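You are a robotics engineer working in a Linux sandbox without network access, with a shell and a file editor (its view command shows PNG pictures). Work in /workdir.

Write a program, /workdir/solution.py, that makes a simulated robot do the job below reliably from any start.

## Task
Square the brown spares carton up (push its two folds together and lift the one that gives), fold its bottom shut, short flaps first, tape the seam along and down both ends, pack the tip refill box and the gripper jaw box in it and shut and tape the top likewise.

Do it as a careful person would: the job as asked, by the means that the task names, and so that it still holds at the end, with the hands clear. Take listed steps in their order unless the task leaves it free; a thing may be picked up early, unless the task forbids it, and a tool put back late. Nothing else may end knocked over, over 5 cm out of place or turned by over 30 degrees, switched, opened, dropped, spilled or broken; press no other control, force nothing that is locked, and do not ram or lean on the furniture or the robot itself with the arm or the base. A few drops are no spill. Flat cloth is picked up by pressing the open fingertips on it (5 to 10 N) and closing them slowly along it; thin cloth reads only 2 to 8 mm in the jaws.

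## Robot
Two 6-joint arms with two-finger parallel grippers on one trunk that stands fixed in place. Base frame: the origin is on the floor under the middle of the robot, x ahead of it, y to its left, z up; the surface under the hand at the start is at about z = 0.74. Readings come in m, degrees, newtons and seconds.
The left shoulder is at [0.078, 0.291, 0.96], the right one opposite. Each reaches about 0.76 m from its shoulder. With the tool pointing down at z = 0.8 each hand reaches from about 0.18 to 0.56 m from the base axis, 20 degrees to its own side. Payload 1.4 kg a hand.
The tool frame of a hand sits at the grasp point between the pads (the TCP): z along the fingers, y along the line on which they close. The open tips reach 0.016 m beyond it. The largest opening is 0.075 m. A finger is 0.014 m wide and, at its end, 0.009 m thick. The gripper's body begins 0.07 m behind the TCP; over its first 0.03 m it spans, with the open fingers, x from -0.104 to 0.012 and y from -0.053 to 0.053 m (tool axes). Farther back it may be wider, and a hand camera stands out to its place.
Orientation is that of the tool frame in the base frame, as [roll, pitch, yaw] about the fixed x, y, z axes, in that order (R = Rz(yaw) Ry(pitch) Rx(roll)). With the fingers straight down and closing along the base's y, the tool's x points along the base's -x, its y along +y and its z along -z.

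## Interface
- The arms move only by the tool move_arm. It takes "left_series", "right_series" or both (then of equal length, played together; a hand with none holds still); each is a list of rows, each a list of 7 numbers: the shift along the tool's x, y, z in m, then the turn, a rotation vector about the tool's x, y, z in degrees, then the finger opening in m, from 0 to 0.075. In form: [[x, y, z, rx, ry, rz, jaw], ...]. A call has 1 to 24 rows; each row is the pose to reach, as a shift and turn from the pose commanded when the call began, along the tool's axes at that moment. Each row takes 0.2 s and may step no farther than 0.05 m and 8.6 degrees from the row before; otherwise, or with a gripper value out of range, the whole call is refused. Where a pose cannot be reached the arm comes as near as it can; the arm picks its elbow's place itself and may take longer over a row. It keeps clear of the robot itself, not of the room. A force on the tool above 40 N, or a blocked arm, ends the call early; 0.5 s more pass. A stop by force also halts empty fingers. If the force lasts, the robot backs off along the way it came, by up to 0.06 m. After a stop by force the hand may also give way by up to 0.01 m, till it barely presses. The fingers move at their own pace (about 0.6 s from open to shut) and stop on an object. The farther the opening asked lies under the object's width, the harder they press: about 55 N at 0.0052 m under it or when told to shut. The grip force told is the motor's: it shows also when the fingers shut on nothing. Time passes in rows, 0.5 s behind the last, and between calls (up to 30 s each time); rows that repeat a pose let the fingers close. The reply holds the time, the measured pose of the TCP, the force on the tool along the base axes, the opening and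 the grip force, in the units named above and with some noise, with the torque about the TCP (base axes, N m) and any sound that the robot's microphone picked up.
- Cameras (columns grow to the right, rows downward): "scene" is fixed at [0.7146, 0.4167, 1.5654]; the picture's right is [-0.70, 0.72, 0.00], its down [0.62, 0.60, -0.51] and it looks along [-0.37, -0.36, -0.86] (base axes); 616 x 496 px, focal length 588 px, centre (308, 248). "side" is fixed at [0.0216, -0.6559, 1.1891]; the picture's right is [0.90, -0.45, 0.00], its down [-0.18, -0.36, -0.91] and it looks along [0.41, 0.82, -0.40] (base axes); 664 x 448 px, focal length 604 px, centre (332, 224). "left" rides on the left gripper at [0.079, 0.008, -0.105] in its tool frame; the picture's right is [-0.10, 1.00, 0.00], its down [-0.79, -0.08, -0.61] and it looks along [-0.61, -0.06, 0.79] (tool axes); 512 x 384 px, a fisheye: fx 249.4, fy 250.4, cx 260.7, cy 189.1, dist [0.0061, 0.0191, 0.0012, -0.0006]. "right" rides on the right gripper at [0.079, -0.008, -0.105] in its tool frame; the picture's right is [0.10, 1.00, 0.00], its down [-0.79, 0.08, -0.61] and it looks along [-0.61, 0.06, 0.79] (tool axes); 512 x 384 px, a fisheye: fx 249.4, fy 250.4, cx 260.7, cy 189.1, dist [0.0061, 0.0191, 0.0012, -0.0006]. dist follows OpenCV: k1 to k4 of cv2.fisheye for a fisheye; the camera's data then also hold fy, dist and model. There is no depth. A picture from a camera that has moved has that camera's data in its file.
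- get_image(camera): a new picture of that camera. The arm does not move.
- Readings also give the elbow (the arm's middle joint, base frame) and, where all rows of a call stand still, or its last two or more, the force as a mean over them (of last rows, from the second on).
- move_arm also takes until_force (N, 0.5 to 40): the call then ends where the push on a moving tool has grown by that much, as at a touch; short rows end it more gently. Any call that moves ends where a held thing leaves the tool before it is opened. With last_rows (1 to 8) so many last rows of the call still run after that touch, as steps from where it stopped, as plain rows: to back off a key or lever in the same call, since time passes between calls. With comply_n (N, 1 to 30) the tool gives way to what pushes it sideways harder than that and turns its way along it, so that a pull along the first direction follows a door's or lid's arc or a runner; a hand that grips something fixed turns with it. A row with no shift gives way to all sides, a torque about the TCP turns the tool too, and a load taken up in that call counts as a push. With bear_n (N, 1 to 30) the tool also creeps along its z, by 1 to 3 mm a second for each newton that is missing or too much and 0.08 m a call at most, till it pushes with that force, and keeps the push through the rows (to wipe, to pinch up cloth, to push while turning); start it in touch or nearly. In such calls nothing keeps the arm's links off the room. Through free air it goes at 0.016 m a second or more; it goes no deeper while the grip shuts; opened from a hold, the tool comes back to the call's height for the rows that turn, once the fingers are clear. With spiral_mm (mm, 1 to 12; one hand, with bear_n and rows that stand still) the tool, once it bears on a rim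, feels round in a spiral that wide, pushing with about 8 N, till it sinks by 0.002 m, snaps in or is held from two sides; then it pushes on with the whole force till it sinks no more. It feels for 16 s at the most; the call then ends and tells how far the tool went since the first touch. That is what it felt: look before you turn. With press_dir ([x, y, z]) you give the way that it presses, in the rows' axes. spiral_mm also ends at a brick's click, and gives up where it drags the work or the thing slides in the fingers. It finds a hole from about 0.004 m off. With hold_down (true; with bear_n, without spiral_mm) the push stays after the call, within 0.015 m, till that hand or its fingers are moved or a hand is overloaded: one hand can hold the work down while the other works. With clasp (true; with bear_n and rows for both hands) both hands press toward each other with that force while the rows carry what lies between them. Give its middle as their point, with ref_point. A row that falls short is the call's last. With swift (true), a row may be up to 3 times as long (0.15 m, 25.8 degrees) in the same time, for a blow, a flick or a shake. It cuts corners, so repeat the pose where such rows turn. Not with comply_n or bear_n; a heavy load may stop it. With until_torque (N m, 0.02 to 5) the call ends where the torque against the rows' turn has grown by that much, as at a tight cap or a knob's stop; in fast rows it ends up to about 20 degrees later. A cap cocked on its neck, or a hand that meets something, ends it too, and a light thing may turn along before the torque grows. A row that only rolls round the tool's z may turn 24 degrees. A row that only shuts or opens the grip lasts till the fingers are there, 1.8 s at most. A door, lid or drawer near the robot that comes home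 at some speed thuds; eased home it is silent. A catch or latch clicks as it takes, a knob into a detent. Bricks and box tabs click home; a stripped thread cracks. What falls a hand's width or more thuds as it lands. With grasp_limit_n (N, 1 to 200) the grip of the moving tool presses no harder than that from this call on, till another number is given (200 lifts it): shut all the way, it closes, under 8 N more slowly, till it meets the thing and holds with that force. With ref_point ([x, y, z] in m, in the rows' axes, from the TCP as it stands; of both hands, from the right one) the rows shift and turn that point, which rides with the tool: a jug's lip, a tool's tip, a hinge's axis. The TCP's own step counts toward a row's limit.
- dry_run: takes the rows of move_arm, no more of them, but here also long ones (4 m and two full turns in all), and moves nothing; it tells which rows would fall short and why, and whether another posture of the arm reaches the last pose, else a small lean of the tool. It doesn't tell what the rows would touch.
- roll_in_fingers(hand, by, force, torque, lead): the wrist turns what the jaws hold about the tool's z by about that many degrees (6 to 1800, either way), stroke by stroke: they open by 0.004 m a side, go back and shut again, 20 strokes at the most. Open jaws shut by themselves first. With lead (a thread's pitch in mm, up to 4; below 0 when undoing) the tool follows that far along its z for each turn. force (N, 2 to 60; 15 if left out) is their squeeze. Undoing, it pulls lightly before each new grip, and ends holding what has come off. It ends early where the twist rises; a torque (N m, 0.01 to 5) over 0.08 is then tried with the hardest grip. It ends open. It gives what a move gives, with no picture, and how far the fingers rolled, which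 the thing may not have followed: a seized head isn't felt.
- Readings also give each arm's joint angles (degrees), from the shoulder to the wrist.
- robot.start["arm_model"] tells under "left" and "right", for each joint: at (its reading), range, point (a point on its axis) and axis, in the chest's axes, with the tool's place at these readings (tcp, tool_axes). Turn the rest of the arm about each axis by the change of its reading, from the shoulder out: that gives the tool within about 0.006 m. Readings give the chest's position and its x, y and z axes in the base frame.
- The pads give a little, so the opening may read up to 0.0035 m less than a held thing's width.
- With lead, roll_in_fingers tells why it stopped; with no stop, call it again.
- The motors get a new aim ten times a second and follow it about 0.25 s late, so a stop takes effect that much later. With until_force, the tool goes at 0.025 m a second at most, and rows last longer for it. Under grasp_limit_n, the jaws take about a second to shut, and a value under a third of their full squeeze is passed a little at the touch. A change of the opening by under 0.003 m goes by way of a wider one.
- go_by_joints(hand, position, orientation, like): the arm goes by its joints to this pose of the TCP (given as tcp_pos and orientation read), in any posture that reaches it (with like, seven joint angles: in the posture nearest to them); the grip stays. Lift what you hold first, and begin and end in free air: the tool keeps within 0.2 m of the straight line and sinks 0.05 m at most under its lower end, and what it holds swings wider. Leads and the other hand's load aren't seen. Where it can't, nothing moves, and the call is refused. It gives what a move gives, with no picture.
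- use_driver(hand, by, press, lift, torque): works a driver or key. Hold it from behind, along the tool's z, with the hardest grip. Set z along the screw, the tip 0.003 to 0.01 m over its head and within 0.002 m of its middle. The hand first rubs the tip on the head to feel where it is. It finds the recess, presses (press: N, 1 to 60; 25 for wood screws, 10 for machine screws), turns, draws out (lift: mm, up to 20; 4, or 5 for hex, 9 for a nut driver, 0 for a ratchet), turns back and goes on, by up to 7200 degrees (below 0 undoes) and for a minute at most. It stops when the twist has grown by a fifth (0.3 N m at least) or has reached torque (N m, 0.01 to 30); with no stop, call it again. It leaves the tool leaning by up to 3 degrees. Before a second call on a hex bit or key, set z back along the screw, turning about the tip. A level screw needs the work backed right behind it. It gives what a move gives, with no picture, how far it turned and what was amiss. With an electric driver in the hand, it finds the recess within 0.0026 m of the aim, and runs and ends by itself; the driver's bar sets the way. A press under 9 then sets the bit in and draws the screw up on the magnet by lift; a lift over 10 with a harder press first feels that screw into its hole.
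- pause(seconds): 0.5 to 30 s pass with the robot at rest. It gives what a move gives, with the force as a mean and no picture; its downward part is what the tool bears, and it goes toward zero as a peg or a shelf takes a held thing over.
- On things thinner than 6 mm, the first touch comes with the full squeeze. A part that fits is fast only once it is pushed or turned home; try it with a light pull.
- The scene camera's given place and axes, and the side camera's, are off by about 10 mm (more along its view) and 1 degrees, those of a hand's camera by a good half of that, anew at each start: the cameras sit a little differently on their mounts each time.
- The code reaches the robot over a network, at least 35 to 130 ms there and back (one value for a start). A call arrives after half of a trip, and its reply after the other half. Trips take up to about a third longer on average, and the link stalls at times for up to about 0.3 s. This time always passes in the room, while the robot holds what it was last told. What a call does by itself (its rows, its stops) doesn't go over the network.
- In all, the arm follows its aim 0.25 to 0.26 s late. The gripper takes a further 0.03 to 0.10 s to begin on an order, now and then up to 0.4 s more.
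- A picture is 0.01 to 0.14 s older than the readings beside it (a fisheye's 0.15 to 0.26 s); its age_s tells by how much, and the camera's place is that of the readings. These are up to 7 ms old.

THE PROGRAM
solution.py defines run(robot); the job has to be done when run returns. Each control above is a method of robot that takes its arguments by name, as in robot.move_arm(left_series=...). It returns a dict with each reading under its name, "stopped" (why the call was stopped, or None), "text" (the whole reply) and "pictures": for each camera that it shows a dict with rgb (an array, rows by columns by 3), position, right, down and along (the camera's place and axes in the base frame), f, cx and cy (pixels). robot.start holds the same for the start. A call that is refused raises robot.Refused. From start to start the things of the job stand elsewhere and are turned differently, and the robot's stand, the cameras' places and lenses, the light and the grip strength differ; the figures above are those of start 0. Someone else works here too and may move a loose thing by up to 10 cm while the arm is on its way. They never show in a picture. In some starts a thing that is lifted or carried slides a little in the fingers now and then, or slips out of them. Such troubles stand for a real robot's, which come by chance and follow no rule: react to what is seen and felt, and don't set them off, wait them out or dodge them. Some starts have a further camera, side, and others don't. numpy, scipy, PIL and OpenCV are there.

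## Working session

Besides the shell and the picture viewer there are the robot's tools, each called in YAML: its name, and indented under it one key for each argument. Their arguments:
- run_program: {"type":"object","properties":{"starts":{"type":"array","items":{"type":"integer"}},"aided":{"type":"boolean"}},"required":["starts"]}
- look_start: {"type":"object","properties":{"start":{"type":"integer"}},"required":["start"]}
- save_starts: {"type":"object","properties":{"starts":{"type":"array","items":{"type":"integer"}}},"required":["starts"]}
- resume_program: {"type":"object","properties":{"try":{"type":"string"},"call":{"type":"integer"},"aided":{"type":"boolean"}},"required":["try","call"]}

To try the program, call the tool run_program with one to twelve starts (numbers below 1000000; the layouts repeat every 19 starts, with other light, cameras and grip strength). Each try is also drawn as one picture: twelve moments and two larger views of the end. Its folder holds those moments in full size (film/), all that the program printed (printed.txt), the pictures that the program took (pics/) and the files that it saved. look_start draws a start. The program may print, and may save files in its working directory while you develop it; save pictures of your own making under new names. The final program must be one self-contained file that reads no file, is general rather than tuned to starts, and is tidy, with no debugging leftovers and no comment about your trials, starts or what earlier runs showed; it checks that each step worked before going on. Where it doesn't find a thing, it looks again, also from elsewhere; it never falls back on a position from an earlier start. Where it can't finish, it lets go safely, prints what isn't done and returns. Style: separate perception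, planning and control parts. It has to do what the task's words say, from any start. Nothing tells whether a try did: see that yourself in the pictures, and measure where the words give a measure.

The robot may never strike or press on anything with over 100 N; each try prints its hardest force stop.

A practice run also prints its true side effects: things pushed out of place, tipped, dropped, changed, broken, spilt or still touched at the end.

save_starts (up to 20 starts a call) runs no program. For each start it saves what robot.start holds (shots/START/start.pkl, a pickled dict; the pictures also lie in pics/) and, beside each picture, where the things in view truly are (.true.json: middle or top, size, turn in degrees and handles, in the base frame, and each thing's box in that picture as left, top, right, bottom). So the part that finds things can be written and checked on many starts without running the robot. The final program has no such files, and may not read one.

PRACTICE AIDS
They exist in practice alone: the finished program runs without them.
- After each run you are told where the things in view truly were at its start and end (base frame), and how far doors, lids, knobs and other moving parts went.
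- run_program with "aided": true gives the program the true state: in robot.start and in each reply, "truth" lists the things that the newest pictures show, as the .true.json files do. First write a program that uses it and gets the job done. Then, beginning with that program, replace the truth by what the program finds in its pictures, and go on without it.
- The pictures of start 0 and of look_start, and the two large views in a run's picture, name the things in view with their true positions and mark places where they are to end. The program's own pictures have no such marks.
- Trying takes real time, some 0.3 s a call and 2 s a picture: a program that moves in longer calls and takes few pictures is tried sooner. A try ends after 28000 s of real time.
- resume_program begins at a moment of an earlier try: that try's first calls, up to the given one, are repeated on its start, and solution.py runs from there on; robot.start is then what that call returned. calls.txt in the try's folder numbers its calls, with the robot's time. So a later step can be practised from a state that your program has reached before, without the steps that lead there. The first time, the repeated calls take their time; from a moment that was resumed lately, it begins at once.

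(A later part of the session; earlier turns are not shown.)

```bash
cd /workdir; sed -n 295,345p s/f_job.py; cat s/a_geometry.py; cat s/e_control.py
```

```text
        self.expect(*(self.carton.laid(footing, angle) for angle in (80, 60, 40, 20, 2)))
        self.pushes += 1
        if wall < 10:
            rig.move(left(-0.014, 0.012), right(0.014, 0.012), speed=0.08)
            rig.move(left(-0.011, 0, -3 * Z), right(0.011, 0, -3 * Z), speed=0.04)
            fold['left'][1], fold['right'][1] = np.add(reached(Z), (fold['left'][1], fold['right'][1]))
            rig.move(left(force=7 * u - 2 * Z), right(force=-7 * u - 2 * Z), speed=0.02)
            fold['left'][0], fold['right'][0] = np.add(reached(u), (fold['left'][0], fold['right'][0]))
            for push in (7, 10, 13, 16, 20, 24):
                rig.move(left(force=push * u - (2 + 0.086 * push) * Z),
                         right(-0.0013, 0.03, (0.5 + 0.086 * push) * Z - push * u), speed=0.04)
                if np.subtract(*reached(u)) > 0.015:
                    break
            else:
                raise Interrupted('the folds did not give')
        else:
            rig.move([left(-0.014), left(force=-2 * Z)], [right(0.014), right()], speed=0.04)

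        def corner(angle, push, press):
            along = fold['left'][0] + LONG + WIDE * cos(angle)
            T = edge_on(footing, 'right', along, 0.003 + WIDE * sin(angle), 29)
            return Aim(T, -push * u - press * Z)

        for angle, tilt, push, press in ((45, 15, 5, 0), (65, 25, 3, 1), (85, 38, 2, 3)):
            if angle > wall:
                rig.move(left(force=(push + 1) / 2 * u - 2 * Z, tilt=tilt), corner(angle, push, press), speed=0.06)
        rig.move(right=corner(88, 2, 5), speed=0.06)
        rig.move([left(-0.02, 0.02, tilt=38), left(-0.12, 0.08, tilt=38)])
        rig.move(right=[corner(angle, 1, 4) for angle in (100, 115, 130, 138)], speed=0.05)
        rig.pause(3)
        rig.move(right=[corner(angle, 1, 4) for angle in (115, 90)], speed=0.05)
        rig.move(right=shifted(self.arms['right'].aim, 0.03 * u + 0.04 * Z), speed=0.04)
        self.find(CARTON)

    # -------------------------------------------------------------------------------------- moving the carton

    def stand(self, upward):
        """Rolls the carton till its upper end points up (1) or down (-1)."""
        for _ in range(4):
            if self.carton.T[2, 2] * upward > 0.5:
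                return
            standing = abs(self.carton.T[2, 2]) > 0.5
            if standing:
                self.bring(shifted(FOLDING_PLACE, 0.035 * X))
            taped = self.carton.flap('front') > 80
            self.roll(shifted(FOLDING_PLACE, 0.045 * standing * X), 0.02 if taped and not standing else 0.01)
        raise Interrupted('the carton does not stand')

    def roll(self, goal, forward):
        aims, rolled = rolling(self.carton, goal, forward)
        rig = self.rig
"""Squares up a flat carton, shuts and tapes its bottom, packs two boxes in it, and shuts and tapes its top.

The file has six parts: geometry, models of the robot and the things, perception, planning, control and
the job that ties them together. Lengths are in metres, angles in degrees and forces in newtons.
"""
import copy
import re
from collections import namedtuple
from functools import lru_cache
from itertools import product

import cv2
import numpy as np
from scipy.optimize import least_squares
from scipy.spatial.transform import Rotation


# ======================================================================================================
# Geometry
# ======================================================================================================

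X, Y, Z = np.eye(3)
NONE = np.zeros(3)


def sin(degrees):
    return np.sin(np.radians(degrees))


def cos(degrees):
    return np.cos(np.radians(degrees))


def length(vectors):
    return np.linalg.norm(vectors, axis=-1)


def unit(vectors):
    vectors = np.asarray(vectors, float)
    return vectors / np.maximum(length(vectors), 1e-12)[..., None]


def wrapped(degrees, period=360):
    return (degrees + period / 2) % period - period / 2


def skew(v):
    return np.array([[0, -v[2], v[1]], [v[2], 0, -v[0]], [-v[1], v[0], 0]])


def rot(axis, degrees):
    K = skew(unit(axis))
    return np.eye(3) + sin(degrees) * K + (1 - cos(degrees)) * K @ K


def rotvec(R):
    return Rotation.from_matrix(R).as_rotvec()


def axes(z, x):
    """The rotation with this z axis and its x axis as near to x as can be."""
    z = unit(z)
    x = unit(x - z * np.dot(x, z))
    return np.column_stack([x, skew(z) @ x, z])


def pose(R=np.eye(3), p=NONE):
    T = np.eye(4)
    T[:3, :3], T[:3, 3] = R, p
    return T


def level(p, yaw):
    return pose(rot(Z, yaw), p)


def inv(T):
    return pose(T[:3, :3].T, -T[:3, :3].T @ T[:3, 3])


def apply(T, points):
    return np.asarray(points) @ T[:3, :3].T + T[:3, 3]


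def shifted(T, by):
    return pose(T[:3, :3], T[:3, 3] + by)


def yaw_of(T):
    return np.degrees(np.arctan2(T[1, 0], T[0, 0]))


def twist(step):
    """The pose that a shift and a rotation vector in degrees stand for."""
    return pose(rot(step[3:], length(step[3:])), step[:3])


def untwist(T):
    return np.r_[T[:3, 3], np.degrees(rotvec(T[:3, :3]))]


def between(A, B, share):
    return A @ twist(share * untwist(inv(A) @ B))


def apart(A, B):
    """The distance and the angle between two poses."""
    step = untwist(inv(A) @ B)
    return length(step[:3]), length(step[3:])


# ======================================================================================================
# Control
# ======================================================================================================

STIFFNESS = np.array([75.0, 85, 80, 10, 12, 10])            # N m for each radian
FRICTION = np.array([0.35, 1.1, 1.0, 1.35, 1.15, 1.35])     # how far each joint trails its command
BACKLASH = np.array([0.15, 0, 0, 0.5, 0.35, 0.65])          # how far each joint trails its reading
SETTLED = np.array([0.12, 0.15, 0.15, 0.3, 0.3, 0.6])
ROW_TIME, ROW_SHIFT, ROW_TURN, ROWS = 0.2, 0.047, 8.2, 24

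Load = namedtuple('Load', 'name grasp grip')


class Interrupted(Exception):
    """A motion was stopped, or something isn't as expected; the step may be tried again."""


class Arm:
    """What is known of one arm. Commands lead the aim by what the soft joints lose to friction and load."""

    def __init__(self, name, start):
        self.name = name
        self.kinematics = Kinematics(start['arm_model'][name], np.array(start['chest position']))
        self.offsets, self.load = np.zeros(6), None
        self.read(start)
        self.jaw = JAW_OPEN
        self.forget_command()

    def read(self, reply):
        orientation = Rotation.from_euler('xyz', reply[self.name + '_orientation'], degrees=True).as_matrix()
        self.reading = pose(orientation, reply[self.name + '_tcp_pos'])
        self.q_read = self.kinematics.inverse(self.reading, np.array(reply[self.name + '_joint angles'])[JOINTS], 3)[0]
        self.width = reply[self.name + '_grip_width']

    @property
    def q(self):
        return self.q_read + self.offsets - BACKLASH * self.ways

    @property
    def T(self):
        return self.kinematics.forward(self.q)

    def forget_command(self):
        """After a stop the robot's commanded pose is the one that it reads."""
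        self.ways, self.wrench, self.trim = np.zeros((3, 6))
        self.commanded, self.aim, self.q_aim = self.reading, self.T, self.q

    def set_offsets(self, offsets):
        self.q_aim, self.offsets = self.q_aim + offsets - self.offsets, offsets
        self.aim = self.kinematics.forward(self.q_aim)

    def spheres(self, q, whole=False):
        """The arm's spheres in a posture, with those of what it holds."""
        spheres = self.kinematics.spheres(q, self.jaw)[:None if whole else -UPPER_ARM]
        if self.load is None:
            return spheres
        return np.vstack([spheres, placed_spheres(self.kinematics.forward(q) @ inv(self.load.grasp), self.load.grip.spheres)])

    def command_for(self, T, wrench):
        """Takes a new aim and gives the pose to command for it."""
        q = self.kinematics.inverse(T, self.q_aim)[0]
        self.ways = np.clip(self.ways + (q - self.q_aim) / 0.4, -1, 1)
        self.q_aim, self.aim, self.wrench = q, T, wrench
        if self.load is not None:
            lever = apply(T @ inv(self.load.grasp), self.load.grip.balance) - T[:3, 3]
            wrench = wrench + np.r_[Z, np.cross(lever, Z)] * self.load.grip.weight
        lead = np.degrees(self.kinematics.jacobian(q)[1].T @ wrench / STIFFNESS) + (FRICTION + BACKLASH) * self.ways
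        q = q - self.offsets + lead + self.trim
        return self.kinematics.forward(np.clip(q, self.kinematics.low + 2, self.kinematics.high - 2))

    def error(self):
        """How far the fingertips are from their aim."""
        return apply(self.T, 0.014 * Z) - apply(self.aim, 0.014 * Z)


class Rig:
    """Moves both arms through aims."""

    def __init__(self, robot):
        self.robot, self.sounds, self.adrift = robot, '', False
        self.arms = {hand: Arm(hand, robot.start) for hand in HANDS}

    def _take(self, reply):
        self.sounds += str(reply.get('heard', ''))
        for arm in self.arms.values():
            arm.read(reply)

    def heard(self):
        """The sounds since this was last asked."""
        sounds, self.sounds = self.sounds, ''
        return sounds

    def move(self, left=None, right=None, speed=0.15, turn=None, rows=1, hold=0, by_joints=False, **options):
        """Takes each hand through its poses or aims in step with the other; every leg lasts so many rows or more."""
        paths = {hand: [aim if isinstance(aim, Aim) else Aim(aim) for aim in (path if isinstance(path, list) else [path])]
                 for hand, path in zip(HANDS, (left, right)) if path is not None}
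        turn = turn or np.clip(40 * speed, 2, 6)
        plan = {hand: [] for hand in paths}
        for i in range(max(map(len, paths.values()))):
            legs = {hand: self._leg(self.arms[hand], path[min(i, len(path) - 1)], by_joints) for hand, path in paths.items()}
            count = max(rows, *(int(np.ceil(max(shift / speed / ROW_TIME, bend / turn, change / 4) - 0.01))
                                for _, shift, bend, change in legs.values()))
            for hand, (along, *_) in legs.items():
                arm = self.arms[hand]
                plan[hand] += [(arm.command_for(*along(k / count)), arm.jaw) for k in range(1, count + 1)]
        self._play({hand: steps + steps[-1:] * hold for hand, steps in plan.items()}, **options)

    def move_both(self, pairs, **options):
        self.move(*map(list, zip(*pairs)), **options)

    @staticmethod
    def _leg(arm, aim, by_joints):
        """A function that gives pose and wrench along the way to an aim; its length, its turn and its change of force."""
        start, first, q = arm.aim, arm.wrench, arm.q_aim
        end = start if aim.T is None else aim.T
        last = np.r_[aim.force, np.cross(end[:3, :3] @ aim.at, aim.force)]
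        shift, bend = apart(start, end)
        swing = arm.kinematics.solve(end, q)[0] - q if by_joints else np.zeros(6)
        if aim.jaw is not None:
            arm.jaw = aim.jaw
        if shift > 0.004 or bend > 2:
            arm.trim = np.zeros(6)

        def along(share):
            T = arm.kinematics.forward(q + swing * share) if by_joints and share < 1 else between(start, end, share)
            return T, first + (last - first) * share

        return along, shift, max(bend, abs(swing).max()), length((last - first)[:3])

    def _play(self, plan, **options):
        rows, before = {hand: [] for hand in plan}, {hand: self.arms[hand].commanded for hand in plan}
        for steps in zip(*plan.values()):
            spans = [apart(before[hand], T) for hand, (T, _) in zip(plan, steps)]
            count = int(max(max(shift / ROW_SHIFT, bend / ROW_TURN) for shift, bend in spans)) + 1
            for hand, (T, jaw) in zip(plan, steps):
                rows[hand] += [(between(before[hand], T, k / count), jaw) for k in range(1, count + 1)]
                before[hand] = T
        for first in range(0, max(map(len, rows.values())), ROWS):
            series = {}
            for hand in rows:
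                arm, part = self.arms[hand], rows[hand][first:first + ROWS]
                series[hand + '_series'] = [[*untwist(inv(arm.commanded) @ T).tolist(), float(np.clip(jaw, 0, JAW_OPEN))]
                                            for T, jaw in part]
                arm.commanded = part[-1][0]
            reply = self.robot.move_arm(**series, **options)
            self._take(reply)
            short = max(map(float, re.findall(r'short by (\d+\.\d+) m', reply['text'])), default=0)
            self.adrift |= 'out of reach' in reply['text']
            if reply['stopped'] or short > 0.025:
                self.adrift |= 'now the measured one' not in (reply['stopped'] or '')
                for arm in self.arms.values():
                    arm.forget_command()
                self.anchor()
                raise Interrupted(reply['stopped'] or 'a pose was out of reach')

    def anchor(self):
        """Where the commanded poses are in doubt, commands the hands' aims outright."""
        arms, self.adrift = self.arms.values() if self.adrift else (), False
        for arm in arms:
            T = arm.command_for(arm.aim, arm.wrench)
            orientation = Rotation.from_matrix(T[:3, :3]).as_euler('xyz', degrees=True)
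            try:
                self._take(self.robot.go_by_joints(hand=arm.name, position=T[:3, 3].tolist(),
                                                   orientation=orientation.tolist(),
                                                   like=np.insert(arm.q_read, 2, 0).tolist()))
                arm.commanded = T
            except self.robot.Refused:
                self.adrift = True

    def settle(self, *hands):
        """Nudges free hands till they are within 2 mm of their aims."""
        for _ in range(3):
            plan = {}
            for arm in (self.arms[hand] for hand in hands if length(self.arms[hand].error()) > 0.002):
                miss = arm.q_aim - arm.q
                off = abs(miss) > SETTLED
                arm.trim = np.where(off, np.where(np.sign(miss) * arm.ways > 0.9, arm.trim + 0.7 * miss, 0), arm.trim)
                arm.ways = np.where(off, np.sign(miss), arm.ways)
                plan[arm.name] = [(arm.command_for(arm.aim, arm.wrench), arm.jaw)]
            if plan:
                self._play(plan)

    def travel(self, space, left=None, right=None):
        """Takes the hands to their aims through free air, one after the other."""
        goals = {hand: aim if isinstance(aim, Aim) else Aim(aim) for hand, aim in zip(HANDS, (left, right))
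                 if aim is not None}
        while goals:
            routes = {}
            for hand, aim in goals.items():
                arm = self.arms[hand]
                arm.jaw = arm.jaw if aim.jaw is None else aim.jaw
                routes[hand] = route(arm, self.arms[OTHER[hand]], aim.T, space)
                if routes[hand][0] <= 0:
                    break
            hand = min(routes, key=lambda name: routes[name][0])
            del goals[hand]
            self.move(**{hand: routes[hand][1]}, speed=0.15 if self.arms[hand].load else 0.2, by_joints=True,
                      hold=int(not goals))
        self.anchor()

    def pause(self, seconds):
        self._take(self.robot.pause(seconds=seconds))
```

```bash
cd /workdir; cat s/d_planning.py
```

```text
# ======================================================================================================
# Planning
# ======================================================================================================

WORK_AREA = np.array([(0.2, -0.28), (0.6, -0.335), (0.6, 0.325), (0.2, 0.29)])    # the hands sweep it low
PARKING = ((0.22, 0.7), (-0.65, 0.55))      # where things may be set aside
UNSEEN = [(block(0.4, 1.0, 0.58), pose(p=[0.73, 0, TABLE])), (block(0.9, 2.0, 0.14), pose(p=[0.6, 0, TABLE]))]
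FLAT_PLACE = level([0.355, 0.07, TABLE], -90)
FOLDING_PLACE = level([0.355, 0, TABLE], -90)
TAPING_PLACES = [level([x, y, TABLE], yaw) for x, y, yaw in ((0.42, -0.035, -33), (0.41, -0.035, -34), (0.405, -0.035, -37))]
RELAXED = np.array([0, 10, 110, 30, 90, 0.0])
SIGHT_LINE = rot(Y, 20)                     # turns the line that a hand's camera sees best along onto the tool's z
CAMERA = np.array([0.079, 0, -0.105])


class Aim:
    """A tool pose (None: stay), the force to exert there at a point in tool axes, and the jaws' opening."""

    def __init__(self, T=None, force=NONE, jaw=None, at=0.012 * Z):
        self.T, self.force, self.jaw, self.at = T, np.asarray(force, float), jaw, at


# ------------------------------------------------------------------------------------------ free ways

class Space:
    """The boxes that an arm has to keep off."""

    def __init__(self, solids):
        solids = [*solids, *ROBOT_STAND[:2], TABLE_TOP]
        self.R = np.array([T[:3, :3] for _, T in solids])
        self.p = np.array([T[:3, 3] for _, T in solids])
        self.half = np.array([solid.half for solid, _ in solids])

    def gaps(self, spheres):
        """For each box, how far the nearest of the spheres is from it."""
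        beyond = abs((spheres[None, :, :3] - self.p[:, None]) @ self.R) - self.half[:, None]
        return (length(np.maximum(beyond, 0)) + np.minimum(beyond.max(axis=2), 0) - spheres[:, 3]).min(axis=1)


def solids_of(things):
    return [solid for thing in things for solid in thing.solids()]


def gap_between(these, those):
    return (length(these[:, None, :3] - those[None, :, :3]) - these[:, 3:] - those[:, 3]).min()


def route(arm, other, goal, space, clearance=0.025):
    """A way by the joints to a pose. Gives how much clearance it lacks at its worst, and its poses."""
    kinematics, obstacle = arm.kinematics, other.spheres(other.q_aim, whole=True)

    def room(q):
        spheres = arm.spheres(q)
        return np.r_[space.gaps(spheres), gap_between(spheres, obstacle)]

    start, end = arm.q_aim, kinematics.solve(goal, arm.q_aim)[0]
    room_at_start, room_at_end = room(start), room(end)

    def lack(way, limit):
        worst = 0.0
        for a, b in zip(way, way[1:]):
            for q in np.linspace(a, b, int(abs(b - a).max() / 4) + 2)[1:]:
                near_ends = np.minimum(room_at_start + 0.001 * abs(q - start).max(),
                                       room_at_end + 0.001 * abs(q - end).max())
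                worst = max(worst, (np.minimum(clearance, near_ends - 0.004) - room(q)).max())
                if worst >= limit:
                    return worst
        return worst

    chance, best = np.random.default_rng(0), (lack([start, end], 1), [])
    for attempt in range(120):
        if best[0] <= 0:
            break
        vias = []
        for share in ([0.5], [0.15, 0.85])[attempt % 2]:
            T = kinematics.forward(start + (end - start) * np.clip(share + 0.2 * chance.normal(), 0, 1))
            detour = (0.04 * SIDE[arm.name] * Y + 0.1 * Z + 0.06 * chance.normal(size=3)) * min(1, 0.25 + attempt / 40)
            via = kinematics.inverse(shifted(T, detour), start + (end - start) * share, 12)[0]
            vias.append(np.clip(via, kinematics.low + 8, kinematics.high - 8))
        best = min(best, (lack([start, *vias, end], best[0]), vias), key=lambda tried: tried[0])
    return best[0], [kinematics.forward(q) for q in best[1]] + [goal]


def comfort(arm, poses, space=None, jaw=0.0):
    """A measure in degrees of how easily an arm takes some poses in turn; below 0 it can't."""
    q, worst = RELAXED, np.inf
    for k, T in enumerate(poses):
        q, miss = arm.kinematics.inverse(T, q, 25) if k else arm.kinematics.solve(T, q)
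        worst = min(worst, arm.kinematics.ease(q, miss))
        if space and worst > 0:
            worst = min(worst, 2000 * space.gaps(arm.kinematics.spheres(q, jaw)[:-UPPER_ARM]).min())
    return worst


# ------------------------------------------------------------------------------------------ viewpoints

def gaze(target, azimuth, elevation, distance, roll):
    """The tool pose from which the hand's camera looks at a point."""
    away = rot(Z, azimuth) @ rot(Y, -elevation) @ X
    R = axes(-away, -Z) @ rot(Z, roll) @ SIGHT_LINE
    return pose(R, target + distance * away - R @ CAMERA)


def viewpoints(arm, target, space, scene_camera):
    """Poses from which a hand sees a point; first those in which the arm leaves the scene camera's view free."""
    marks = target + np.array(list(product((-0.1, 0, 0.1), (-0.13, 0, 0.13), (-0.03, 0.05))))
    outer = target[1] * SIDE[arm.name] > 0.15
    found = []
    for azimuth, elevation in ((180, 62), (150, 55), (180, 50), (150, 42), (-150, 50), (125, 55)) if outer else (
            (105, 45), (130, 45), (80, 42), (150, 55), (105, 30), (130, 30), (150, 35)):
        for roll in (0, 45, -45, 90):
            T = gaze(target, azimuth * SIDE[arm.name], elevation, 0.42, roll * SIDE[arm.name])
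            q, miss = arm.kinematics.inverse(T, RELAXED, 20)
            spheres = arm.kinematics.spheres(q, JAW_OPEN)
            if arm.kinematics.ease(q, miss) > 8 and space.gaps(spheres[:-UPPER_ARM]).min() > 0.04:
                hidden = nearest_sphere(spheres * [1, 1, 1, 1.4], scene_camera, unit(marks - scene_camera))
                found.append(((hidden < length(marks - scene_camera)).mean() + 0.03 * len(found), T))
                break
    return [T for _, T in sorted(found, key=lambda view: view[0])]


def at_rest(hand):
    return Aim(slanted([0.3, 0.3 * SIDE[hand], 1.0], Y * SIDE[hand], 10))


def calibration_poses(arm, other, target, space, count=9):
    """Poses from which a hand sees the flat carton, with its joints as differently bent as can be."""
    chance, side, postures = np.random.default_rng(1), SIDE[arm.name], []
    obstacle = other.spheres(other.q_aim, whole=True)
    for _ in range(250):
        azimuth, elevation, distance, roll = chance.uniform((50, 35, 0.27, -110), (200, 88, 0.38, 110))
        q, miss = arm.kinematics.inverse(gaze(target, azimuth * side, elevation, distance, roll), RELAXED, 12)
        spheres = arm.kinematics.spheres(q, JAW_OPEN)
        if (arm.kinematics.ease(q, miss) > 10 and space.gaps(spheres[:-UPPER_ARM]).min() > 0.025
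                and gap_between(spheres, obstacle) > 0.08):
            postures.append(q)
    chosen = [arm.q_aim]
    for _ in range(min(count, len(postures))):
        chosen.append(max(postures, key=lambda q: length((q - chosen) * [1.5, 1.5, 1.5, 1, 1, 0.6]).min()))
    tour = [chosen.pop(0)]
    while chosen:
        tour.append(chosen.pop(int(abs(chosen - tour[-1]).max(axis=1).argmin())))
    return [arm.kinematics.forward(q) for q in tour[1:]]


# ------------------------------------------------------------------------------------------ grasps

def fingertips(point, z, x, reach=0.010):
    """The tool pose that puts the spot this far beyond the TCP on a point."""
    R = axes(z, x)
    return pose(R, np.asarray(point) - reach * R[:, 2])


def slanted(point, out, tilt):
    """Fingertips on a point, with the hand leaning toward out and its camera outermost."""
    return fingertips(point, -unit(out) * sin(tilt) - Z * cos(tilt), unit(out))


def gun_grasp():
    """The tool's pose in the gun's axes: on the handle close behind the roll, leaning back from it."""
    return pose(axes(-Z * cos(12) - HANDLE_WAY * sin(12), -HANDLE_WAY), HANDLE - 0.041 * HANDLE_WAY - 0.001 * Z)


def box_grasp(box, pitch, along=0.0, roll=0):
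    """The tool's pose in a box's axes: across it at its top, with the hand's camera toward the box's +x."""
    return pose(rot(X, roll) @ rot(Y, pitch) @ np.diag([1, -1, -1]), [along, 0, box.size[2] / 2 - 0.002])


def turned_round(box):
    return box.at(box.T @ level(NONE, 180))


def packing_grasp(arm, box, place, space):
    """The most comfortable grasp with which the hand fits in the carton while the box is at this place along it."""
    choices = []
    for candidate, pitch in product((box, turned_round(box)), (0, 10, 20)):
        grasp = box_grasp(box, pitch, 0.003 - 0.0017 * pitch + SIDE[arm.name] * place)
        T = candidate.T @ grasp
        ease = comfort(arm, [shifted(T, 0.07 * Z), T], space, JAW_OPEN)
        choices.append((min(ease, 20) - 0.3 * pitch, candidate, grasp))
    return max(choices, key=lambda choice: choice[0])


def moving_grasp(arm, box, space):
    """The most comfortable of all grasps, for setting a box elsewhere."""
    choices = []
    for candidate, pitch, along, roll in product((box, turned_round(box)), (-20, 0, 20, 40), (0, 0.03), (0, 15, -15)):
        grasp = box_grasp(box, pitch, along, roll)
        T = candidate.T @ grasp
        ease = comfort(arm, [shifted(T, 0.06 * Z), T], space, JAW_OPEN)
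        choices.append((min(ease, 20) - 0.05 * abs(pitch) - 100 * along - 0.4 * abs(roll), candidate, grasp))
    return max(choices, key=lambda choice: choice[0])


def footprint(*things):
    return cv2.convexHull(np.float32(np.vstack([thing.corners()[:, :2] for thing in things])))[:, 0]


def clearance(these, those):
    """About how far two convex polygons are apart; below 0 they overlap."""
    gaps = []
    for a, b in ((these, those), (those, these)):
        sides = unit(np.roll(a, -1, axis=0) - a)
        normals = np.c_[sides[:, 1], -sides[:, 0]]
        gaps.append(((b @ normals.T).min(axis=0) - (a @ normals.T).max(axis=0)).max())
    return max(gaps)


def parking_places(thing, taken, turns):
    """The thing at free places of the table, clear of the polygons taken; the nearest come first."""
    (near, far), (right, left) = PARKING
    steps = product(np.arange(-0.3, 0.31, 0.02), np.arange(-0.36, 0.37, 0.02), turns)
    for x, y, turn in sorted(steps, key=lambda step: np.hypot(*step[:2]) + 0.0005 * abs(step[2])):
        moved = thing.nudged({'x': x, 'y': y, 'yaw': turn})
        shape = footprint(moved)
        if ((shape > (near, right)) & (shape < (far, left))).all() and all(
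                clearance(shape, polygon) > gap for polygon, gap in taken):
            yield moved


# ------------------------------------------------------------------------------------------ the carton

def edge_on(footing, hand, along, height, tilt, across=0.0):
    """Shut fingers that lean out along the lying carton, with their inner edge at a place of its footing."""
    inward = SIDE[hand] * X
    middle = np.array([along, across, height]) - FINGER_THICK * (inward * cos(tilt) + Z * sin(tilt))
    return footing @ fingertips(middle, inward * sin(tilt) - Z * cos(tilt), -Y, FINGER_END)


def dragging(footing, height, press=0, across=0.0):
    """Both hands on the flat carton."""
    return [Aim(edge_on(footing, hand, along, height, 15, across), -press * Z, 0)
            for hand, along in zip(HANDS, (-0.03, 0.17))]


def rolling(carton, goal, forward):
    """Plans a quarter roll away from the robot, with the carton clasped by its short walls.

    The hands take it near its middle, forward of it by so much. Gives a function that tells the hands' aims
    for an angle, a height over the table, a gap to the walls and a squeeze, and the carton as it ends.
    """
    middle = np.mean([T[:3, 3] for _, T in carton.solids()], axis=0)
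    start = level(middle, yaw_of(carton.T)) @ pose(p=-forward * Y)
    corners, held = apply(inv(start), carton.corners()), inv(start) @ carton.T
    end = goal @ pose(p=-held[2, 3] * Y)

    def aims(angle, height, gap=0.0, squeeze=0):
        frame = between(start, end, angle / 90)
        frame[2, 3] = TABLE + 0.002 + height - (corners @ rot(X, -angle).T)[:, 2].min()
        frame = frame @ pose(rot(X, 52 - angle))
        return [Aim(frame @ slanted(-side * X * (0.116 + gap), -side * X, 48) @ pose(rot(Z, -135 * side)),
                    side * squeeze * frame[:3, 0], 0) for side in SIDE.values()]

    return aims, carton.at(end @ pose(rot(X, -90)) @ held)


def carrying(arms, carton, goal):
    """Plans to clasp the standing carton high on two walls and set it down at a goal.

    Gives a function that tells the hands' aims for a share of the way, a height, a gap and a squeeze.
    """
    start = carton.rim()
    end = shifted(goal, (start[2, 3] - TABLE) * Z)
    axis = 0 if abs(wrapped(yaw_of(start) + 90)) < 45 else 1
    space = Space(carton.solids())

    def aim(hand, style, share, height=0.0, gap=0.0, squeeze=0):
        frame = between(start, end, share)
        out = frame[:3, axis] * np.sign(start[1, axis]) * SIDE[hand]
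        point = frame[:3, 3] + out * ((LONG, WIDE)[axis] / 2 + 0.011 + gap) + Z * (height - 0.018)
        return Aim(slanted(point, rot(Z, style[0]) @ out, 48) @ pose(rot(Z, style[1])), -squeeze * out, 0)

    def ease(hand, style):
        return min(comfort(arms[hand], [aim(hand, style, share, 0.02, 0.02).T for share in (0, 1)]) - 15,
                   comfort(arms[hand], [aim(hand, style, 0, 0, 0.006).T], space))

    styles = list(product((-50, -35, -20, 0, 20, 35, 50), (-135, -90, -45, 45, 90, 135, 180)))
    best = {hand: max(styles, key=lambda style: ease(hand, style)) for hand in HANDS}
    return lambda *place, **more: [aim(hand, best[hand], *place, **more) for hand in HANDS]


def flap_axes(inward, angle):
    """The direction along a flap at this angle, and that out of its outer face."""
    return Z * cos(angle) + inward * sin(angle), Z * sin(angle) - inward * cos(angle)


def on_short_flap(rim, hand, angle, push=0, gap=0.0):
    """Shut fingers on the outside of the short flap on a hand's side."""
    inward = SIDE[hand] * X
    along, out = flap_axes(inward, angle)
    point = -inward * LONG / 2 - Z * BOARD + along * (0.058 - 0.00004 * angle) + out * (BOARD + 0.005 + gap)
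    tilt = np.interp(angle, (-30, 0, 90, 150), (60, 55, 40, 20))
    return Aim(rim @ slanted(point, -inward, tilt), -push * rim[:3, :3] @ out, 0)


def in_short_flap(rim, hand, angle, push=0, gap=0.0, height=0.0):
    """Shut fingers on the inside of the short flap on a hand's side, which is bent out by this angle."""
    inward = SIDE[hand] * X
    along, out = flap_axes(inward, -angle)
    point = -inward * (LONG / 2 - (FINGER_THICK + gap) * cos(angle)) + along * 0.055
    point = point + Z * (0.004 * sin(angle) - BOARD + height)
    return Aim(rim @ fingertips(point, -Z, -Y, 0.012), push * rim[:3, :3] @ out, 0)


def on_long_flap(rim, wall, angle, push=0, gap=0.0, radius=0.052):
    """Shut fingers on the outside of a long flap: the right hand's on the front one, the left hand's on the back one."""
    inward, place, lean, tilt, thick = {'front': (Y, -0.055, -Y, 57, 0.006),
                                        'back': (-Y, -0.03, 0.9 * Y - X, 50, 0.006 + 0.004 * cos(angle))}[wall]
    along, out = flap_axes(inward, angle)
    point = X * place - inward * WIDE / 2 + along * radius + out * (BOARD + thick + gap)
    return Aim(rim @ slanted(point, lean, tilt), -push * rim[:3, :3] @ out, 0)


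def astride_back_flap(rim, across, height, jaw, pull=0):
    """The left hand with a finger on either side of the back flap; the inner one keeps the short flap down."""
    return Aim(rim @ slanted([-0.06, across, height], -X, 50), -pull * rim[:3, 1], jaw)


def against_front_wall(rim, gap, push=0):
    return Aim(rim @ slanted([-0.03, -0.08 - gap, -0.012], -Y, 57), push * rim[:3, 1], 0)


def pinching_back_flap(rim, height, jaw):
    return Aim(rim @ slanted([-0.04, 0.072, 0.048 + height], -X, 35), jaw=jaw)


def on_both_flaps(rim, angle, press=0, height=0.0):
    """The left hand with a finger on either long flap."""
    along, out = flap_axes(-Y, angle)
    finger = Y * WIDE / 2 + 0.047 * along + out * [0, 0.008, 0.009]
    return Aim(rim @ slanted([-0.06, 0, finger[2] + height], -X, 25), -press * Z, 2 * finger[1] - FINGER_THICK)


def beside_seam(rim, along, across, height=0.0, press=0):
    """The left hand on the shut back flap, out of the tape gun's way."""
    point = [along, across, BOARD + 0.008 + height]
    return Aim(rim @ fingertips(point, 0.2 * X - 0.6 * Y - Z, rot(Z, -30) @ -X, 0.012), -press * Z, 0)


def gun_on_seam(rim, along, height, lean):
    """The gun with its roller over the seam, leading toward the left wall; its handle leans that way."""
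    return rim @ pose(rot(Y, -lean) @ np.column_stack([X, Z, -Y]), [along, 0, BOARD + height])


def taping_place(leaflets):
    """The first of some handy places at which the gun keeps clear of the leaflet, or else the clearest."""
    def gap(place):
        spheres = placed_spheres(gun_on_seam(shifted(place, 0.105 * Z), 0.135, -0.05, -8), GUN_SPHERES)
        return Space(solids_of(leaflets)).gaps(spheres)[:-3].min(initial=0.02)

    return max(TAPING_PLACES, key=gap)


def in_carton(carton, box, hand, along, across, height, tilt, pitch):
    """The pose of a box this high over the floor of the carton."""
    rise = box.size[2] / 2 * cos(tilt) + box.size[1] / 2 * abs(sin(tilt)) + height
    floor = level([*carton.T[:2, 3], TABLE + 0.0085], yaw_of(carton.T))
    return floor @ pose(rot(X, -tilt) @ rot(Z, 180 * (hand == 'left')) @ rot(Y, pitch), [along, across, rise])
```

```bash
cd /workdir; cat s/b_models.py; cat dev.py
```

```text
# ======================================================================================================
# Models
# ======================================================================================================

TABLE = 0.74
HANDS = ('left', 'right')
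SIDE = {'left': 1, 'right': -1}
OTHER = {'left': 'right', 'right': 'left'}
JOINTS = [0, 1, 3, 4, 5, 6]                 # the third of the seven readings is no joint
JAW_OPEN = 0.075
FINGER_END = 0.016                          # how far the fingers reach beyond the TCP
FINGER_THICK = 0.009
UPPER_ARM = 6                               # how many spheres stand for the upper arm

PALM_SPHERES = np.array(
    [(x, y, -0.07, 0.011) for x in np.linspace(-0.085, 0.002, 5) for y in np.linspace(-0.043, 0.043, 5)]
    + [(-0.044, 0, z, 0.031) for z in (-0.105, -0.13, -0.155, -0.18)]
    + [(-0.083, 0, -0.09, 0.016), (0.05, 0, -0.115, 0.008), (0.03, 0, -0.117, 0.008), (0.01, 0, -0.12, 0.008),
       (0.083, 0, -0.11, 0.021)])
FINGER_SPHERES = np.array([(x, 0, z, 0.005) for x, z in (
    (0.002, 0.011), (-0.002, 0.011), (0.003, -0.005), (0.004, -0.02), (0.005, -0.035), (0.006, -0.05),
    (-0.013, -0.002), (-0.027, -0.016), (-0.043, -0.03), (-0.062, -0.043), (-0.085, -0.053),
    (-0.02, -0.035), (-0.04, -0.05))])


def placed_spheres(T, spheres):
    return np.c_[apply(T, spheres[:, :3]), spheres[:, 3]]


class Kinematics:
    """One arm's chain of six joints, in the base frame."""

    def __init__(self, model, chest):
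        self.at = np.array(model['at'])[JOINTS]
        self.low, self.high = np.array(model['range'])[JOINTS].T
        self.points = np.array(model['point'])[JOINTS] + chest
        self.axes = unit(np.array(model['axis'])[JOINTS])
        self.skews = np.array([skew(axis) for axis in self.axes])
        tool_axes = np.array(model['tool_axes'])
        self.tool = pose(axes(tool_axes[2], tool_axes[0]), np.array(model['tcp']) + chest)

    def chain(self, q):
        """The tool's pose, and a point on the axis of each joint with that axis."""
        turn = (q - self.at)[:, None, None]
        turns = np.eye(3) + sin(turn) * self.skews + (1 - cos(turn)) * self.skews @ self.skews
        R, p, points, directions = np.eye(3), NONE, [], []
        for point, axis, r in zip(self.points, self.axes, turns):
            points.append(R @ point + p)
            directions.append(R @ axis)
            R = R @ r
            p = points[-1] - R @ point
        return pose(R, p) @ self.tool, np.array(points), np.array(directions)

    def forward(self, q):
        return self.chain(q)[0]

    def jacobian(self, q):
        T, points, directions = self.chain(q)
        return T, np.vstack([np.cross(directions, T[:3, 3] - points).T, directions.T])

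    def inverse(self, goal, q, steps=60):
        """The joint angles near q that come nearest to a pose, and by how much they miss it."""
        q = np.array(q, float)
        for _ in range(steps):
            T, J = self.jacobian(q)
            error = np.r_[goal[:3, 3] - T[:3, 3], 0.2 * rotvec(goal[:3, :3] @ T[:3, :3].T)]
            if length(error) < 1e-4:
                break
            J[3:] *= 0.2
            step = np.degrees(np.linalg.solve(J.T @ J + 1e-4 * np.eye(6), J.T @ error))
            q, before = np.clip(q + step * min(1, 20 / abs(step).max()), self.low, self.high), q
            if abs(q - before).max() < 1e-3:
                break
        return q, length(error)

    def ease(self, q, miss=0.0):
        """How many degrees a posture is from the joints' limits and from a stretched elbow."""
        return min((q - self.low).min(), (self.high - q).min(), q[2] - 20) - 1000 * miss

    def solve(self, goal, q):
        """As inverse, but from other postures too where the one near q falls short."""
        tries = []
        for seed in [q] + [[20, 10, 110, 30, 90, roll] for roll in (0, 80, -80)]:
            tries.append(self.inverse(goal, seed, 30))
            if tries[-1][1] < 1e-3:
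                break
        return min(tries, key=lambda tried: tried[1])

    def spheres(self, q, jaw):
        """Spheres that fill the fingers, the palm, the wrist, the forearm and, last, the upper arm."""
        T, P, A = self.chain(q)
        out = np.array([0, jaw / 2 + 0.005, 0, 0])
        hand = np.vstack([FINGER_SPHERES + out, FINGER_SPHERES - out, PALM_SPHERES])
        links = [(*(P[4] + A[4] * t), r) for t, r in ((0, 0.032), (0.03, 0.032), (-0.07, 0.022))]
        links += [(*(P[3] + A[3] * t), 0.034) for t in (-0.01, 0.01)]
        links += [(*((P[3] + P[4] - A[4] * 0.04) / 2), 0.033)]
        links += [(*(P[3] + (P[2] - P[3]) * t), 0.036) for t in np.linspace(0.15, 1, 7)]
        links += [(*P[2], 0.06)] + [(*(P[1] + (P[2] - P[1]) * t), 0.045) for t in np.linspace(0.8, 0, UPPER_ARM - 1)]
        return np.vstack([placed_spheres(T, hand), links])


class Solid:
    """A convex prism of one colour: a counterclockwise polygon in x and y, drawn out along z."""

    def __init__(self, outline, half_height, colour):
        outline = np.array(outline, float)
        n = len(outline)
        sides = unit(np.roll(outline, -1, axis=0) - outline)
        self.colour = colour
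        self.corners = np.vstack([np.c_[outline, np.full(n, z)] for z in (-half_height, half_height)])
        self.half = abs(self.corners).max(axis=0)
        self.normals = np.vstack([np.c_[sides[:, 1], -sides[:, 0], np.zeros(n)], -Z, Z])
        self.offsets = (self.corners @ self.normals.T).max(axis=0)
        marks = []
        for i in range(n):
            j = (i + 1) % n
            for a, b, faces in ((i, j, (i, n)), (i + n, j + n, (i, n + 1)), (j, j + n, (i, j))):
                edge = self.corners[b] - self.corners[a]
                count = int(round(length(edge) / 0.008))
                marks += [(self.corners[a] + edge * (k + 0.5) / count, unit(edge), faces) for k in range(count)]
        self.marks, self.mark_directions, self.mark_faces = map(np.array, zip(*marks))

    def entry(self, T, origin, rays):
        """How far each ray goes before it meets this solid at pose T."""
        normals = self.normals @ T[:3, :3].T
        room = self.offsets - normals @ (origin - T[:3, 3])
        rate = rays @ normals.T + 1e-12
        enter = np.where(rate < 0, room / rate, 0).max(axis=1)
        leave = np.where(rate > 0, room / rate, np.inf).min(axis=1)
        return np.where(enter < leave, enter, np.inf)


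@lru_cache(maxsize=None)
def block(x, y, z, colour=None):
    return Solid([(x / 2, y / 2), (-x / 2, y / 2), (-x / 2, -y / 2), (x / 2, -y / 2)], z / 2, colour)


def disc(radius, height, colour=None):
    return Solid([(radius * cos(a), radius * sin(a)) for a in range(0, 360, 15)], height / 2, colour)


ROBOT_STAND = [(block(0.326, 0.88, 0.116), pose(p=[0, 0, 0.8])), (block(0.06, 0.06, 0.8), pose(p=[-0.035, 0, 1.2])),
               (block(0.09, 0.09, 0.08), pose(p=[0.06, 0.3, 0.89])),
               (block(0.09, 0.09, 0.08), pose(p=[0.06, -0.3, 0.89]))]
TABLE_TOP = (block(0.9, 2.0, 0.2), pose(p=[0.6, 0, TABLE - 0.1]))
ON_TABLE = {'x': 0.03, 'y': 0.03, 'yaw': 15}                 # the ways in which a thing may be off, and how far
IN_AIR = {'x': 0.015, 'y': 0.015, 'z': 0.015, 'roll': 5, 'pitch': 5, 'yaw': 5}


# How a thing is held: its width between the fingers, the grip's force, its weight and where that acts, and its bulk.
Grip = namedtuple('Grip', 'width force weight balance spheres')


class Thing:
    """Something made of solids, with a pose T and the angles of its hinges."""
    period = 360                            # the turn about the vertical after which it looks the same

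    def __init__(self, name, parts, T=np.eye(4), grip=None):
        self.name, self.T, self.grip, self.angles, self.resting = name, T, grip, {}, True
        self._parts = parts

    def parts(self):
        return self._parts

    def freedoms(self):
        return ON_TABLE if self.resting else IN_AIR

    def solids(self):
        return [(solid, self.T @ T) for solid, T in self.parts()]

    def corners(self):
        return np.vstack([apply(T, solid.corners) for solid, T in self.solids()])

    def at(self, T=None, resting=None, angles=()):
        """A copy at another pose or with other angles; one that rests is set down on the table."""
        other = copy.copy(self)
        other.T = self.T if T is None else T
        other.resting = self.resting if resting is None else resting
        other.angles = {**self.angles, **dict(angles)}
        if other.resting:
            other.T = shifted(other.T, Z * (TABLE - other.corners()[:, 2].min()))
        return other

    def nudged(self, steps):
        """A copy that is shifted and turned along the base's axes, and bent, by the named steps."""
        step = twist(np.array([steps.get(name, 0.0) for name in IN_AIR]))
        angles = {name: angle + steps[name] for name, angle in self.angles.items() if name in steps}
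        return self.at(pose(step[:3, :3] @ self.T[:3, :3], self.T[:3, 3] + step[:3, 3]), angles=angles)


LONG, WIDE, BOARD, FLAP, SLOT = 0.21, 0.14, 0.0039, 0.0712, 0.003
WALLS = ('front', 'right', 'back', 'left')
HINGE = {'front': 0.0507, 'back': 0.0507, 'left': 0.0468, 'right': 0.0468}
ENDS = {'upper': 1, 'lower': -1}
FACING = {'front': 'back', 'back': 'front', 'left': 'left', 'right': 'right', 'upper': 'lower', 'lower': 'upper'}
LYING = pose(rot(X, 90))


class Carton(Thing):
    """Axes: x along the long walls to the right wall, y from the front to the back wall, z to the upper end.

    The angle 'wall' lies between the front and the left wall. A flap's angle is 0 in line with its wall
    and 90 when shut. The flat carton lies on its front wall, with the upper end toward the robot.
    """

    def __init__(self):
        super().__init__('carton', None, level(NONE, -90) @ LYING)
        self.angles = {'wall': 2.0, **{flap: 0.0 for flap in product(ENDS, WALLS)}}

    def parts(self):
        across = X * cos(self.angles['wall']) + Y * sin(self.angles['wall'])
        walls = {'front': (-across * WIDE / 2, X, -Y, LONG), 'back': (across * WIDE / 2, X, Y, LONG),
                 'left': (-X * LONG / 2, across, skew(Z) @ across, WIDE),
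                 'right': (X * LONG / 2, across, -skew(Z) @ across, WIDE)}
        parts = []
        for name, (middle, along, out, width) in walls.items():
            parts.append((block(width, 2 * HINGE[name], BOARD, 'card'),
                          pose(axes(out, along), middle + out * BOARD / 2)))
            for end, sign in ENDS.items():
                fold = self.angles[end, name]
                reach = sign * Z * cos(fold) - out * sin(fold)
                face = out * cos(fold) + sign * Z * sin(fold)
                centre = middle + sign * Z * HINGE[name] + reach * FLAP / 2 + face * BOARD / 2
                parts.append((block(width - 2 * SLOT, FLAP, BOARD, 'card'), pose(axes(face, along), centre)))
        return parts

    def freedoms(self):
        if self.angles['wall'] < 5:
            return ON_TABLE
        if abs(self.T[2, 2]) < 0.5:
            return {**ON_TABLE, 'wall': 8}
        end = 'upper' if self.T[2, 2] > 0 else 'lower'
        return {**ON_TABLE, 'wall': 4, **{(end, name): 8 for name in WALLS}}

    def flap(self, name):
        return self.angles['upper', name]

    def laid(self, footing, wall):
        """A copy that lies on a footing with its walls at this angle."""
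        return self.at(footing @ pose(p=X * cos(wall) * WIDE / 2) @ LYING, angles={'wall': wall})

    def folded(self, **flaps):
        """A copy with the named upper flaps at other angles."""
        return self.at(angles={('upper', name): angle for name, angle in flaps.items()})

    def renamed(self):
        """The same carton with upper and lower, and front and back, exchanged."""
        angles = {(FACING[end], FACING[name]): self.angles[end, name] for end, name in product(ENDS, WALLS)}
        return self.at(self.T @ pose(rot(X, 180)), angles={'wall': 180 - self.angles['wall'], **angles})

    def footing(self):
        """Of a lying carton: a level frame on the table under the middle of the front wall."""
        middle = self.T[:3, 3] - self.T[:3, 0] * cos(self.angles['wall']) * WIDE / 2
        return level([*middle[:2], TABLE], yaw_of(self.T))

    def rim(self):
        """Of a standing carton: a level frame on its axis at the height of the upper long hinges."""
        return level(self.T[:3, 3] + Z * HINGE['front'], yaw_of(self.T))


class Box(Thing):
    period = 180

    def __init__(self, name, size, colour):
        spheres = np.array([(x, 0, 0, 0.03) for x in np.linspace(-1, 1, 4) * (size[0] / 2 - 0.015)])
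        super().__init__(name, [(block(*size, colour), np.eye(4))], grip=Grip(size[1], 25, 1.0, NONE, spheres))
        self.size = np.array(size)


ROLLER = 0.0125                             # radius of the tape gun's roller
HANDLE, HANDLE_WAY = np.array([0.001, 0.2325, -0.002]), unit([-0.132, 0.991, 0])
GUN_SPHERES = np.array(
    [(0, 0, z, 0.013) for z in (-0.018, 0, 0.018)] + [(0.024, 0.014, z, 0.006) for z in (-0.022, 0, 0.022)]
    + [(0.044 + 0.036 * cos(a), 0.113 + 0.036 * sin(a), z, 0.018) for a in range(0, 360, 45) for z in (-0.011, 0.011)]
    + [(0.007, y, z, 0.014) for y in (0.03, 0.06) for z in (-0.016, 0.016)]
    + [(0, y, 0, 0.018) for y in np.linspace(0.17, 0.28, 6)])


def tape_gun():
    """Axes: the origin in the roller, x to the side where the tape trails, y to the handle, z along the roller."""
    return Thing('tape gun', [
        (disc(0.054, 0.0495, 'tape'), pose(p=[0.044, 0.113, 0])),
        (disc(0.037, 0.002, 'blue'), pose(p=[0.044, 0.113, 0.026])),
        (block(0.131, 0.0195, 0.0285, 'blue'), pose(axes(Z, HANDLE_WAY), HANDLE)),
        (block(0.044, 0.06, 0.058), pose(p=[0.008, 0.016, 0])),
        (block(0.03, 0.03, 0.048), pose(p=[0.02, 0.06, 0]))],
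        grip=Grip(0.022, 200, 4.3, np.array([0.035, 0.125, 0]), GUN_SPHERES))


def leaflet():
    """A printed sheet that leans back on its stand. Axes: x along its foot, y to its back."""
    return Thing('leaflet', [(block(0.42, 0.306, 0.002, 'paper'), pose(rot(X, 60), [0, -0.02, 0.1325])),
                             (block(0.40, 0.08, 0.18), pose(p=[0, 0.055, 0.09]))], level(NONE, -90))


# ---- DEV ----
import pickle, sys, time, glob, os
np.set_printoptions(precision=1, suppress=True, linewidth=200)
LOG = open('log.txt', 'w')
def where():
    f, out = sys._getframe(1), []
    while f:
        if isinstance(f.f_locals.get('self'), Workplace) and f.f_code.co_name not in ('attempt', '<lambda>', 'find_', '<listcomp>'):
            out.append(f'{f.f_code.co_name}:{f.f_lineno}')
        f = f.f_back
    return '<'.join(out[:3])
def log(*a, loud=False):
    print(f'[{SPY.n} {SPY.t:.0f}s]', *a, file=LOG, flush=True)
    if loud: print(f'[{SPY.n}]', *a)
def mm(v): return np.round(1000 * np.asarray(v)).astype(int)
class Spy:
    def __init__(s, robot):
        s.robot, s.start, s.Refused, s.n, s.t, s.truth, s.job, s.looks = robot, robot.start, robot.Refused, 0, robot.start['t'], {}, None, 0
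        s.last, s.moved = robot.start, 0
    def __getattr__(s, name):
        def call(**kw):
            s.n += 1
            r = getattr(s.robot, name)(**kw); s.t = r.get('t', s.t)
            for t in r.get('truth', ()): s.truth[t['name'].replace('brown spares carton', 'c').strip()] = dict(t, n=s.n)
            if name != 'get_image': s.last = r; s.moved = s.n
            return r
        return call
def true_thing(thing):
    t = {k: v for k, v in SPY.truth.items() if v['n'] >= SPY.moved}
    if thing.name == CARTON:
        best = None
        if thing.angles['wall'] < 5 and 'c' in t: return thing.laid(level(t['c']['centre'], wrapped(t['c']['yaw'] + 90, 180) - 90), 2)
        for flip in (0, 1):
            nm = lambda w: FACING[w] if flip else w
            ends = dict(zip(ENDS, ('top', 'bottom') if flip else ('bottom', 'top'))); A = {}
            for w in ('left', 'right', 'back'):
                if f'c {w} wall' in t: A['wall'] = t[f'c {w} wall']['now'] if (w != 'back') != flip else 180 - t[f'c {w} wall']['now']
            names = []
            for w in WALLS:
                names.append('c' if nm(w) == 'front' else f'c {nm(w)} wall')
                for e in ENDS:
                    names.append(f'c {nm(w)} {ends[e]} flap')
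                    if names[-1] in t: A[e, w] = t[names[-1]]['now']
            c = thing.at(np.eye(4), False, A); pairs = [(T[:3, 3], t[n]['centre']) for (_, T), n in zip(c.solids(), names) if n in t]
            if len(pairs) < 4: return None
            P, Q = map(np.array, zip(*pairs)); R = Rotation.align_vectors(Q - Q.mean(0), P - P.mean(0))[0].as_matrix()
            c = c.at(pose(R, Q.mean(0) - R @ P.mean(0)))
            if best is None or apart(c.T, thing.T)[1] < apart(best.T, thing.T)[1]: best = c
        return best
    g = t.get('blue tape gun' if thing.name == GUN else thing.name)
    if g is None: return None
    if thing.name == GUN:
        a = thing.T[:3, :3] @ [-0.03, 0.09, 0]; b = np.array(g['handles'][0]) - g['centre']
        R = Rotation.align_vectors([unit(b)], [unit(a)])[0].as_matrix() @ thing.T[:3, :3]
        return thing.at(pose(R, np.array(g['centre']) - R @ [0.031, 0.147, 0]), False)
    if thing.name == LEAFLET: return thing.at(level(g['centre'], g['yaw']))
    return thing.at(level(g['centre'], yaw_of(thing.T) + wrapped(g['yaw'] - yaw_of(thing.T), 180)), False)
def tell(t):
    s = f'{mm(t.T[:3, 3])} y{yaw_of(t.T):.0f}'
    if t.name == CARTON:
        s += f" up{t.T[2, 2]:.1f} w{t.angles['wall']:.0f} " + ' '.join(','.join(f'{t.angles[e, w]:.0f}' for w in WALLS) for e in ENDS)
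    return s
class Keeper(pickle.Pickler):
    def persistent_id(s, o):
        if o is SPY: return 'SPY'
        if isinstance(o, type) and globals().get(o.__name__) is o and o.__module__ == Job.__module__: return o.__name__
class Loader(pickle.Unpickler):
    def persistent_load(s, n): return globals()[n]
def keep(name, o):
    with open(name, 'wb') as f: Keeper(f).dump(o)
_init = Picture.__init__
def init(self, *a): _init(self, *a); self.args = a
Picture.__init__ = init
_locate = locate
def locate(pictures, guesses, others, *a):
    t0 = time.process_time(); thing, verdict = _locate(pictures, guesses, others, *a); t0 = time.process_time() - t0
    true = true_thing(thing); r = LASTFIT.get(id(thing)); SPY.looks += 1; LASTFIT.clear()
    keep(f'look{SPY.looks:03d}.pkl', dict(pictures=[p.args for p in pictures], guesses=guesses, others=others, more=a, thing=thing, true=true, where=where(), truth=SPY.truth))
    s = f'L{SPY.looks} {where()} {thing.name} {verdict} ' + (f'{r.found[0]:.0f}/{r.expected[0]:.0f} s{min(99, 1000 * r.scatter):.1f} ' if r else '') + f'{t0:.0f}s {tell(thing)}'
    if true:
        true = true.at(getattr(SPY.job, 'bias', np.eye(4)) @ true.T, False)
        s += f' err {mm((thing.T - true.T)[:3, 3])} {apart(thing.T, true.T)[1]:.1f}' + (' true' + tell(true).split(' up')[1][4:] if thing.name == CARTON and true.angles['wall'] > 5 else '')
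    log(s); return thing, verdict
LASTFIT = {}; _fit = fit
def fit(*a, **k):
    r = _fit(*a, **k); LASTFIT[id(r.things[0])] = r; return r
_calibrate = calibrate
def calibrate(kin, mounts, sightings, carton):
    r = _calibrate(kin, mounts, sightings, carton); true = true_thing(r[2]); keep('calib.pkl', (mounts, sightings, carton, true))
    if true: SPY.job.bias = r[2].T @ inv(true.T)
    log('calib', ''.join(s.camera[0].upper() if s.q is None else s.camera[0] for s in sightings), *r[0].values(), *[untwist(inv(mounts[k]) @ r[1][k]) * [1e3, 1e3, 1e3, 1, 1, 1] for k in mounts], 'err', true and mm((r[2].T - true.T)[:3, 3]))
    return r
_play = Rig._play
def play(self, plan, **k):
    try: _play(self, plan, **k)
    finally:
        x = [l for l in SPY.last['text'].split('\n') if not l.startswith(('left_', 'right_', 'chest', 't:', 'left joints', 'right joints', 'stop'))]
        log('  ', where(), *[f"{h[0]} e{mm(a.error())} w{1000 * a.width:.0f} F{np.round(SPY.last[h + '_ft_force']).astype(int)}" for h in plan for a in [self.arms[h]]], *x)
Rig._play = play
_route = route
def route(*a, **k):
    r = _route(*a, **k)
    if r[0] > 0.005: log('route lack', a[0].name, mm(r[0]), where())
    return r
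_Int = Interrupted.__init__
def Int(self, *a): _Int(self, *a); log('INTERRUPTED', where(), str(a[0])[:110], loud=True)
Interrupted.__init__ = Int
_find = Workplace.find
def find_(self, *a, **k):
    r = _find(self, *a, **k); keep(f'state{SPY.n:04d}.pkl', (SPY.t, SPY.step, self)); return r
Workplace.find = find_
_attempt = Workplace.attempt
def attempt(self, step, *a):
    SPY.step += 1; SPY.job = self
    if SPY.step < SPY.first: return
    log('STEP', self.steps()[SPY.step][0], f'cpu {time.process_time():.0f}'); keep(f'state{SPY.n:04d}.pkl', (SPY.t, SPY.step, self))
    if SPY.step > globals().get('LAST', 99): raise SystemExit
    return _attempt(self, step, *a)
Workplace.attempt = attempt
_run, _Job = run, Job
def run(robot):
    global SPY
    SPY = Spy(robot); SPY.step, SPY.first = -1, 0
    if robot.start['t'] > 0:
        _, SPY.first, job = Loader(open(glob.glob(f'/workdir/runs/{RESUME[0]}*/state{RESUME[1]:04d}.pkl')[0], 'rb')).load(); SPY.n = RESUME[1]
        for arm in job.arms.values(): arm.read(robot.start)
        Job.__init__ = lambda self, robot: (self.__dict__.update(job.__dict__), globals().get('on_resume', lambda j: 0)(self))[0]
    try: _run(SPY)
    except SystemExit: pass
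    log('END', f'{SPY.t:.0f}s cpu {time.process_time():.0f}', loud=True)
```

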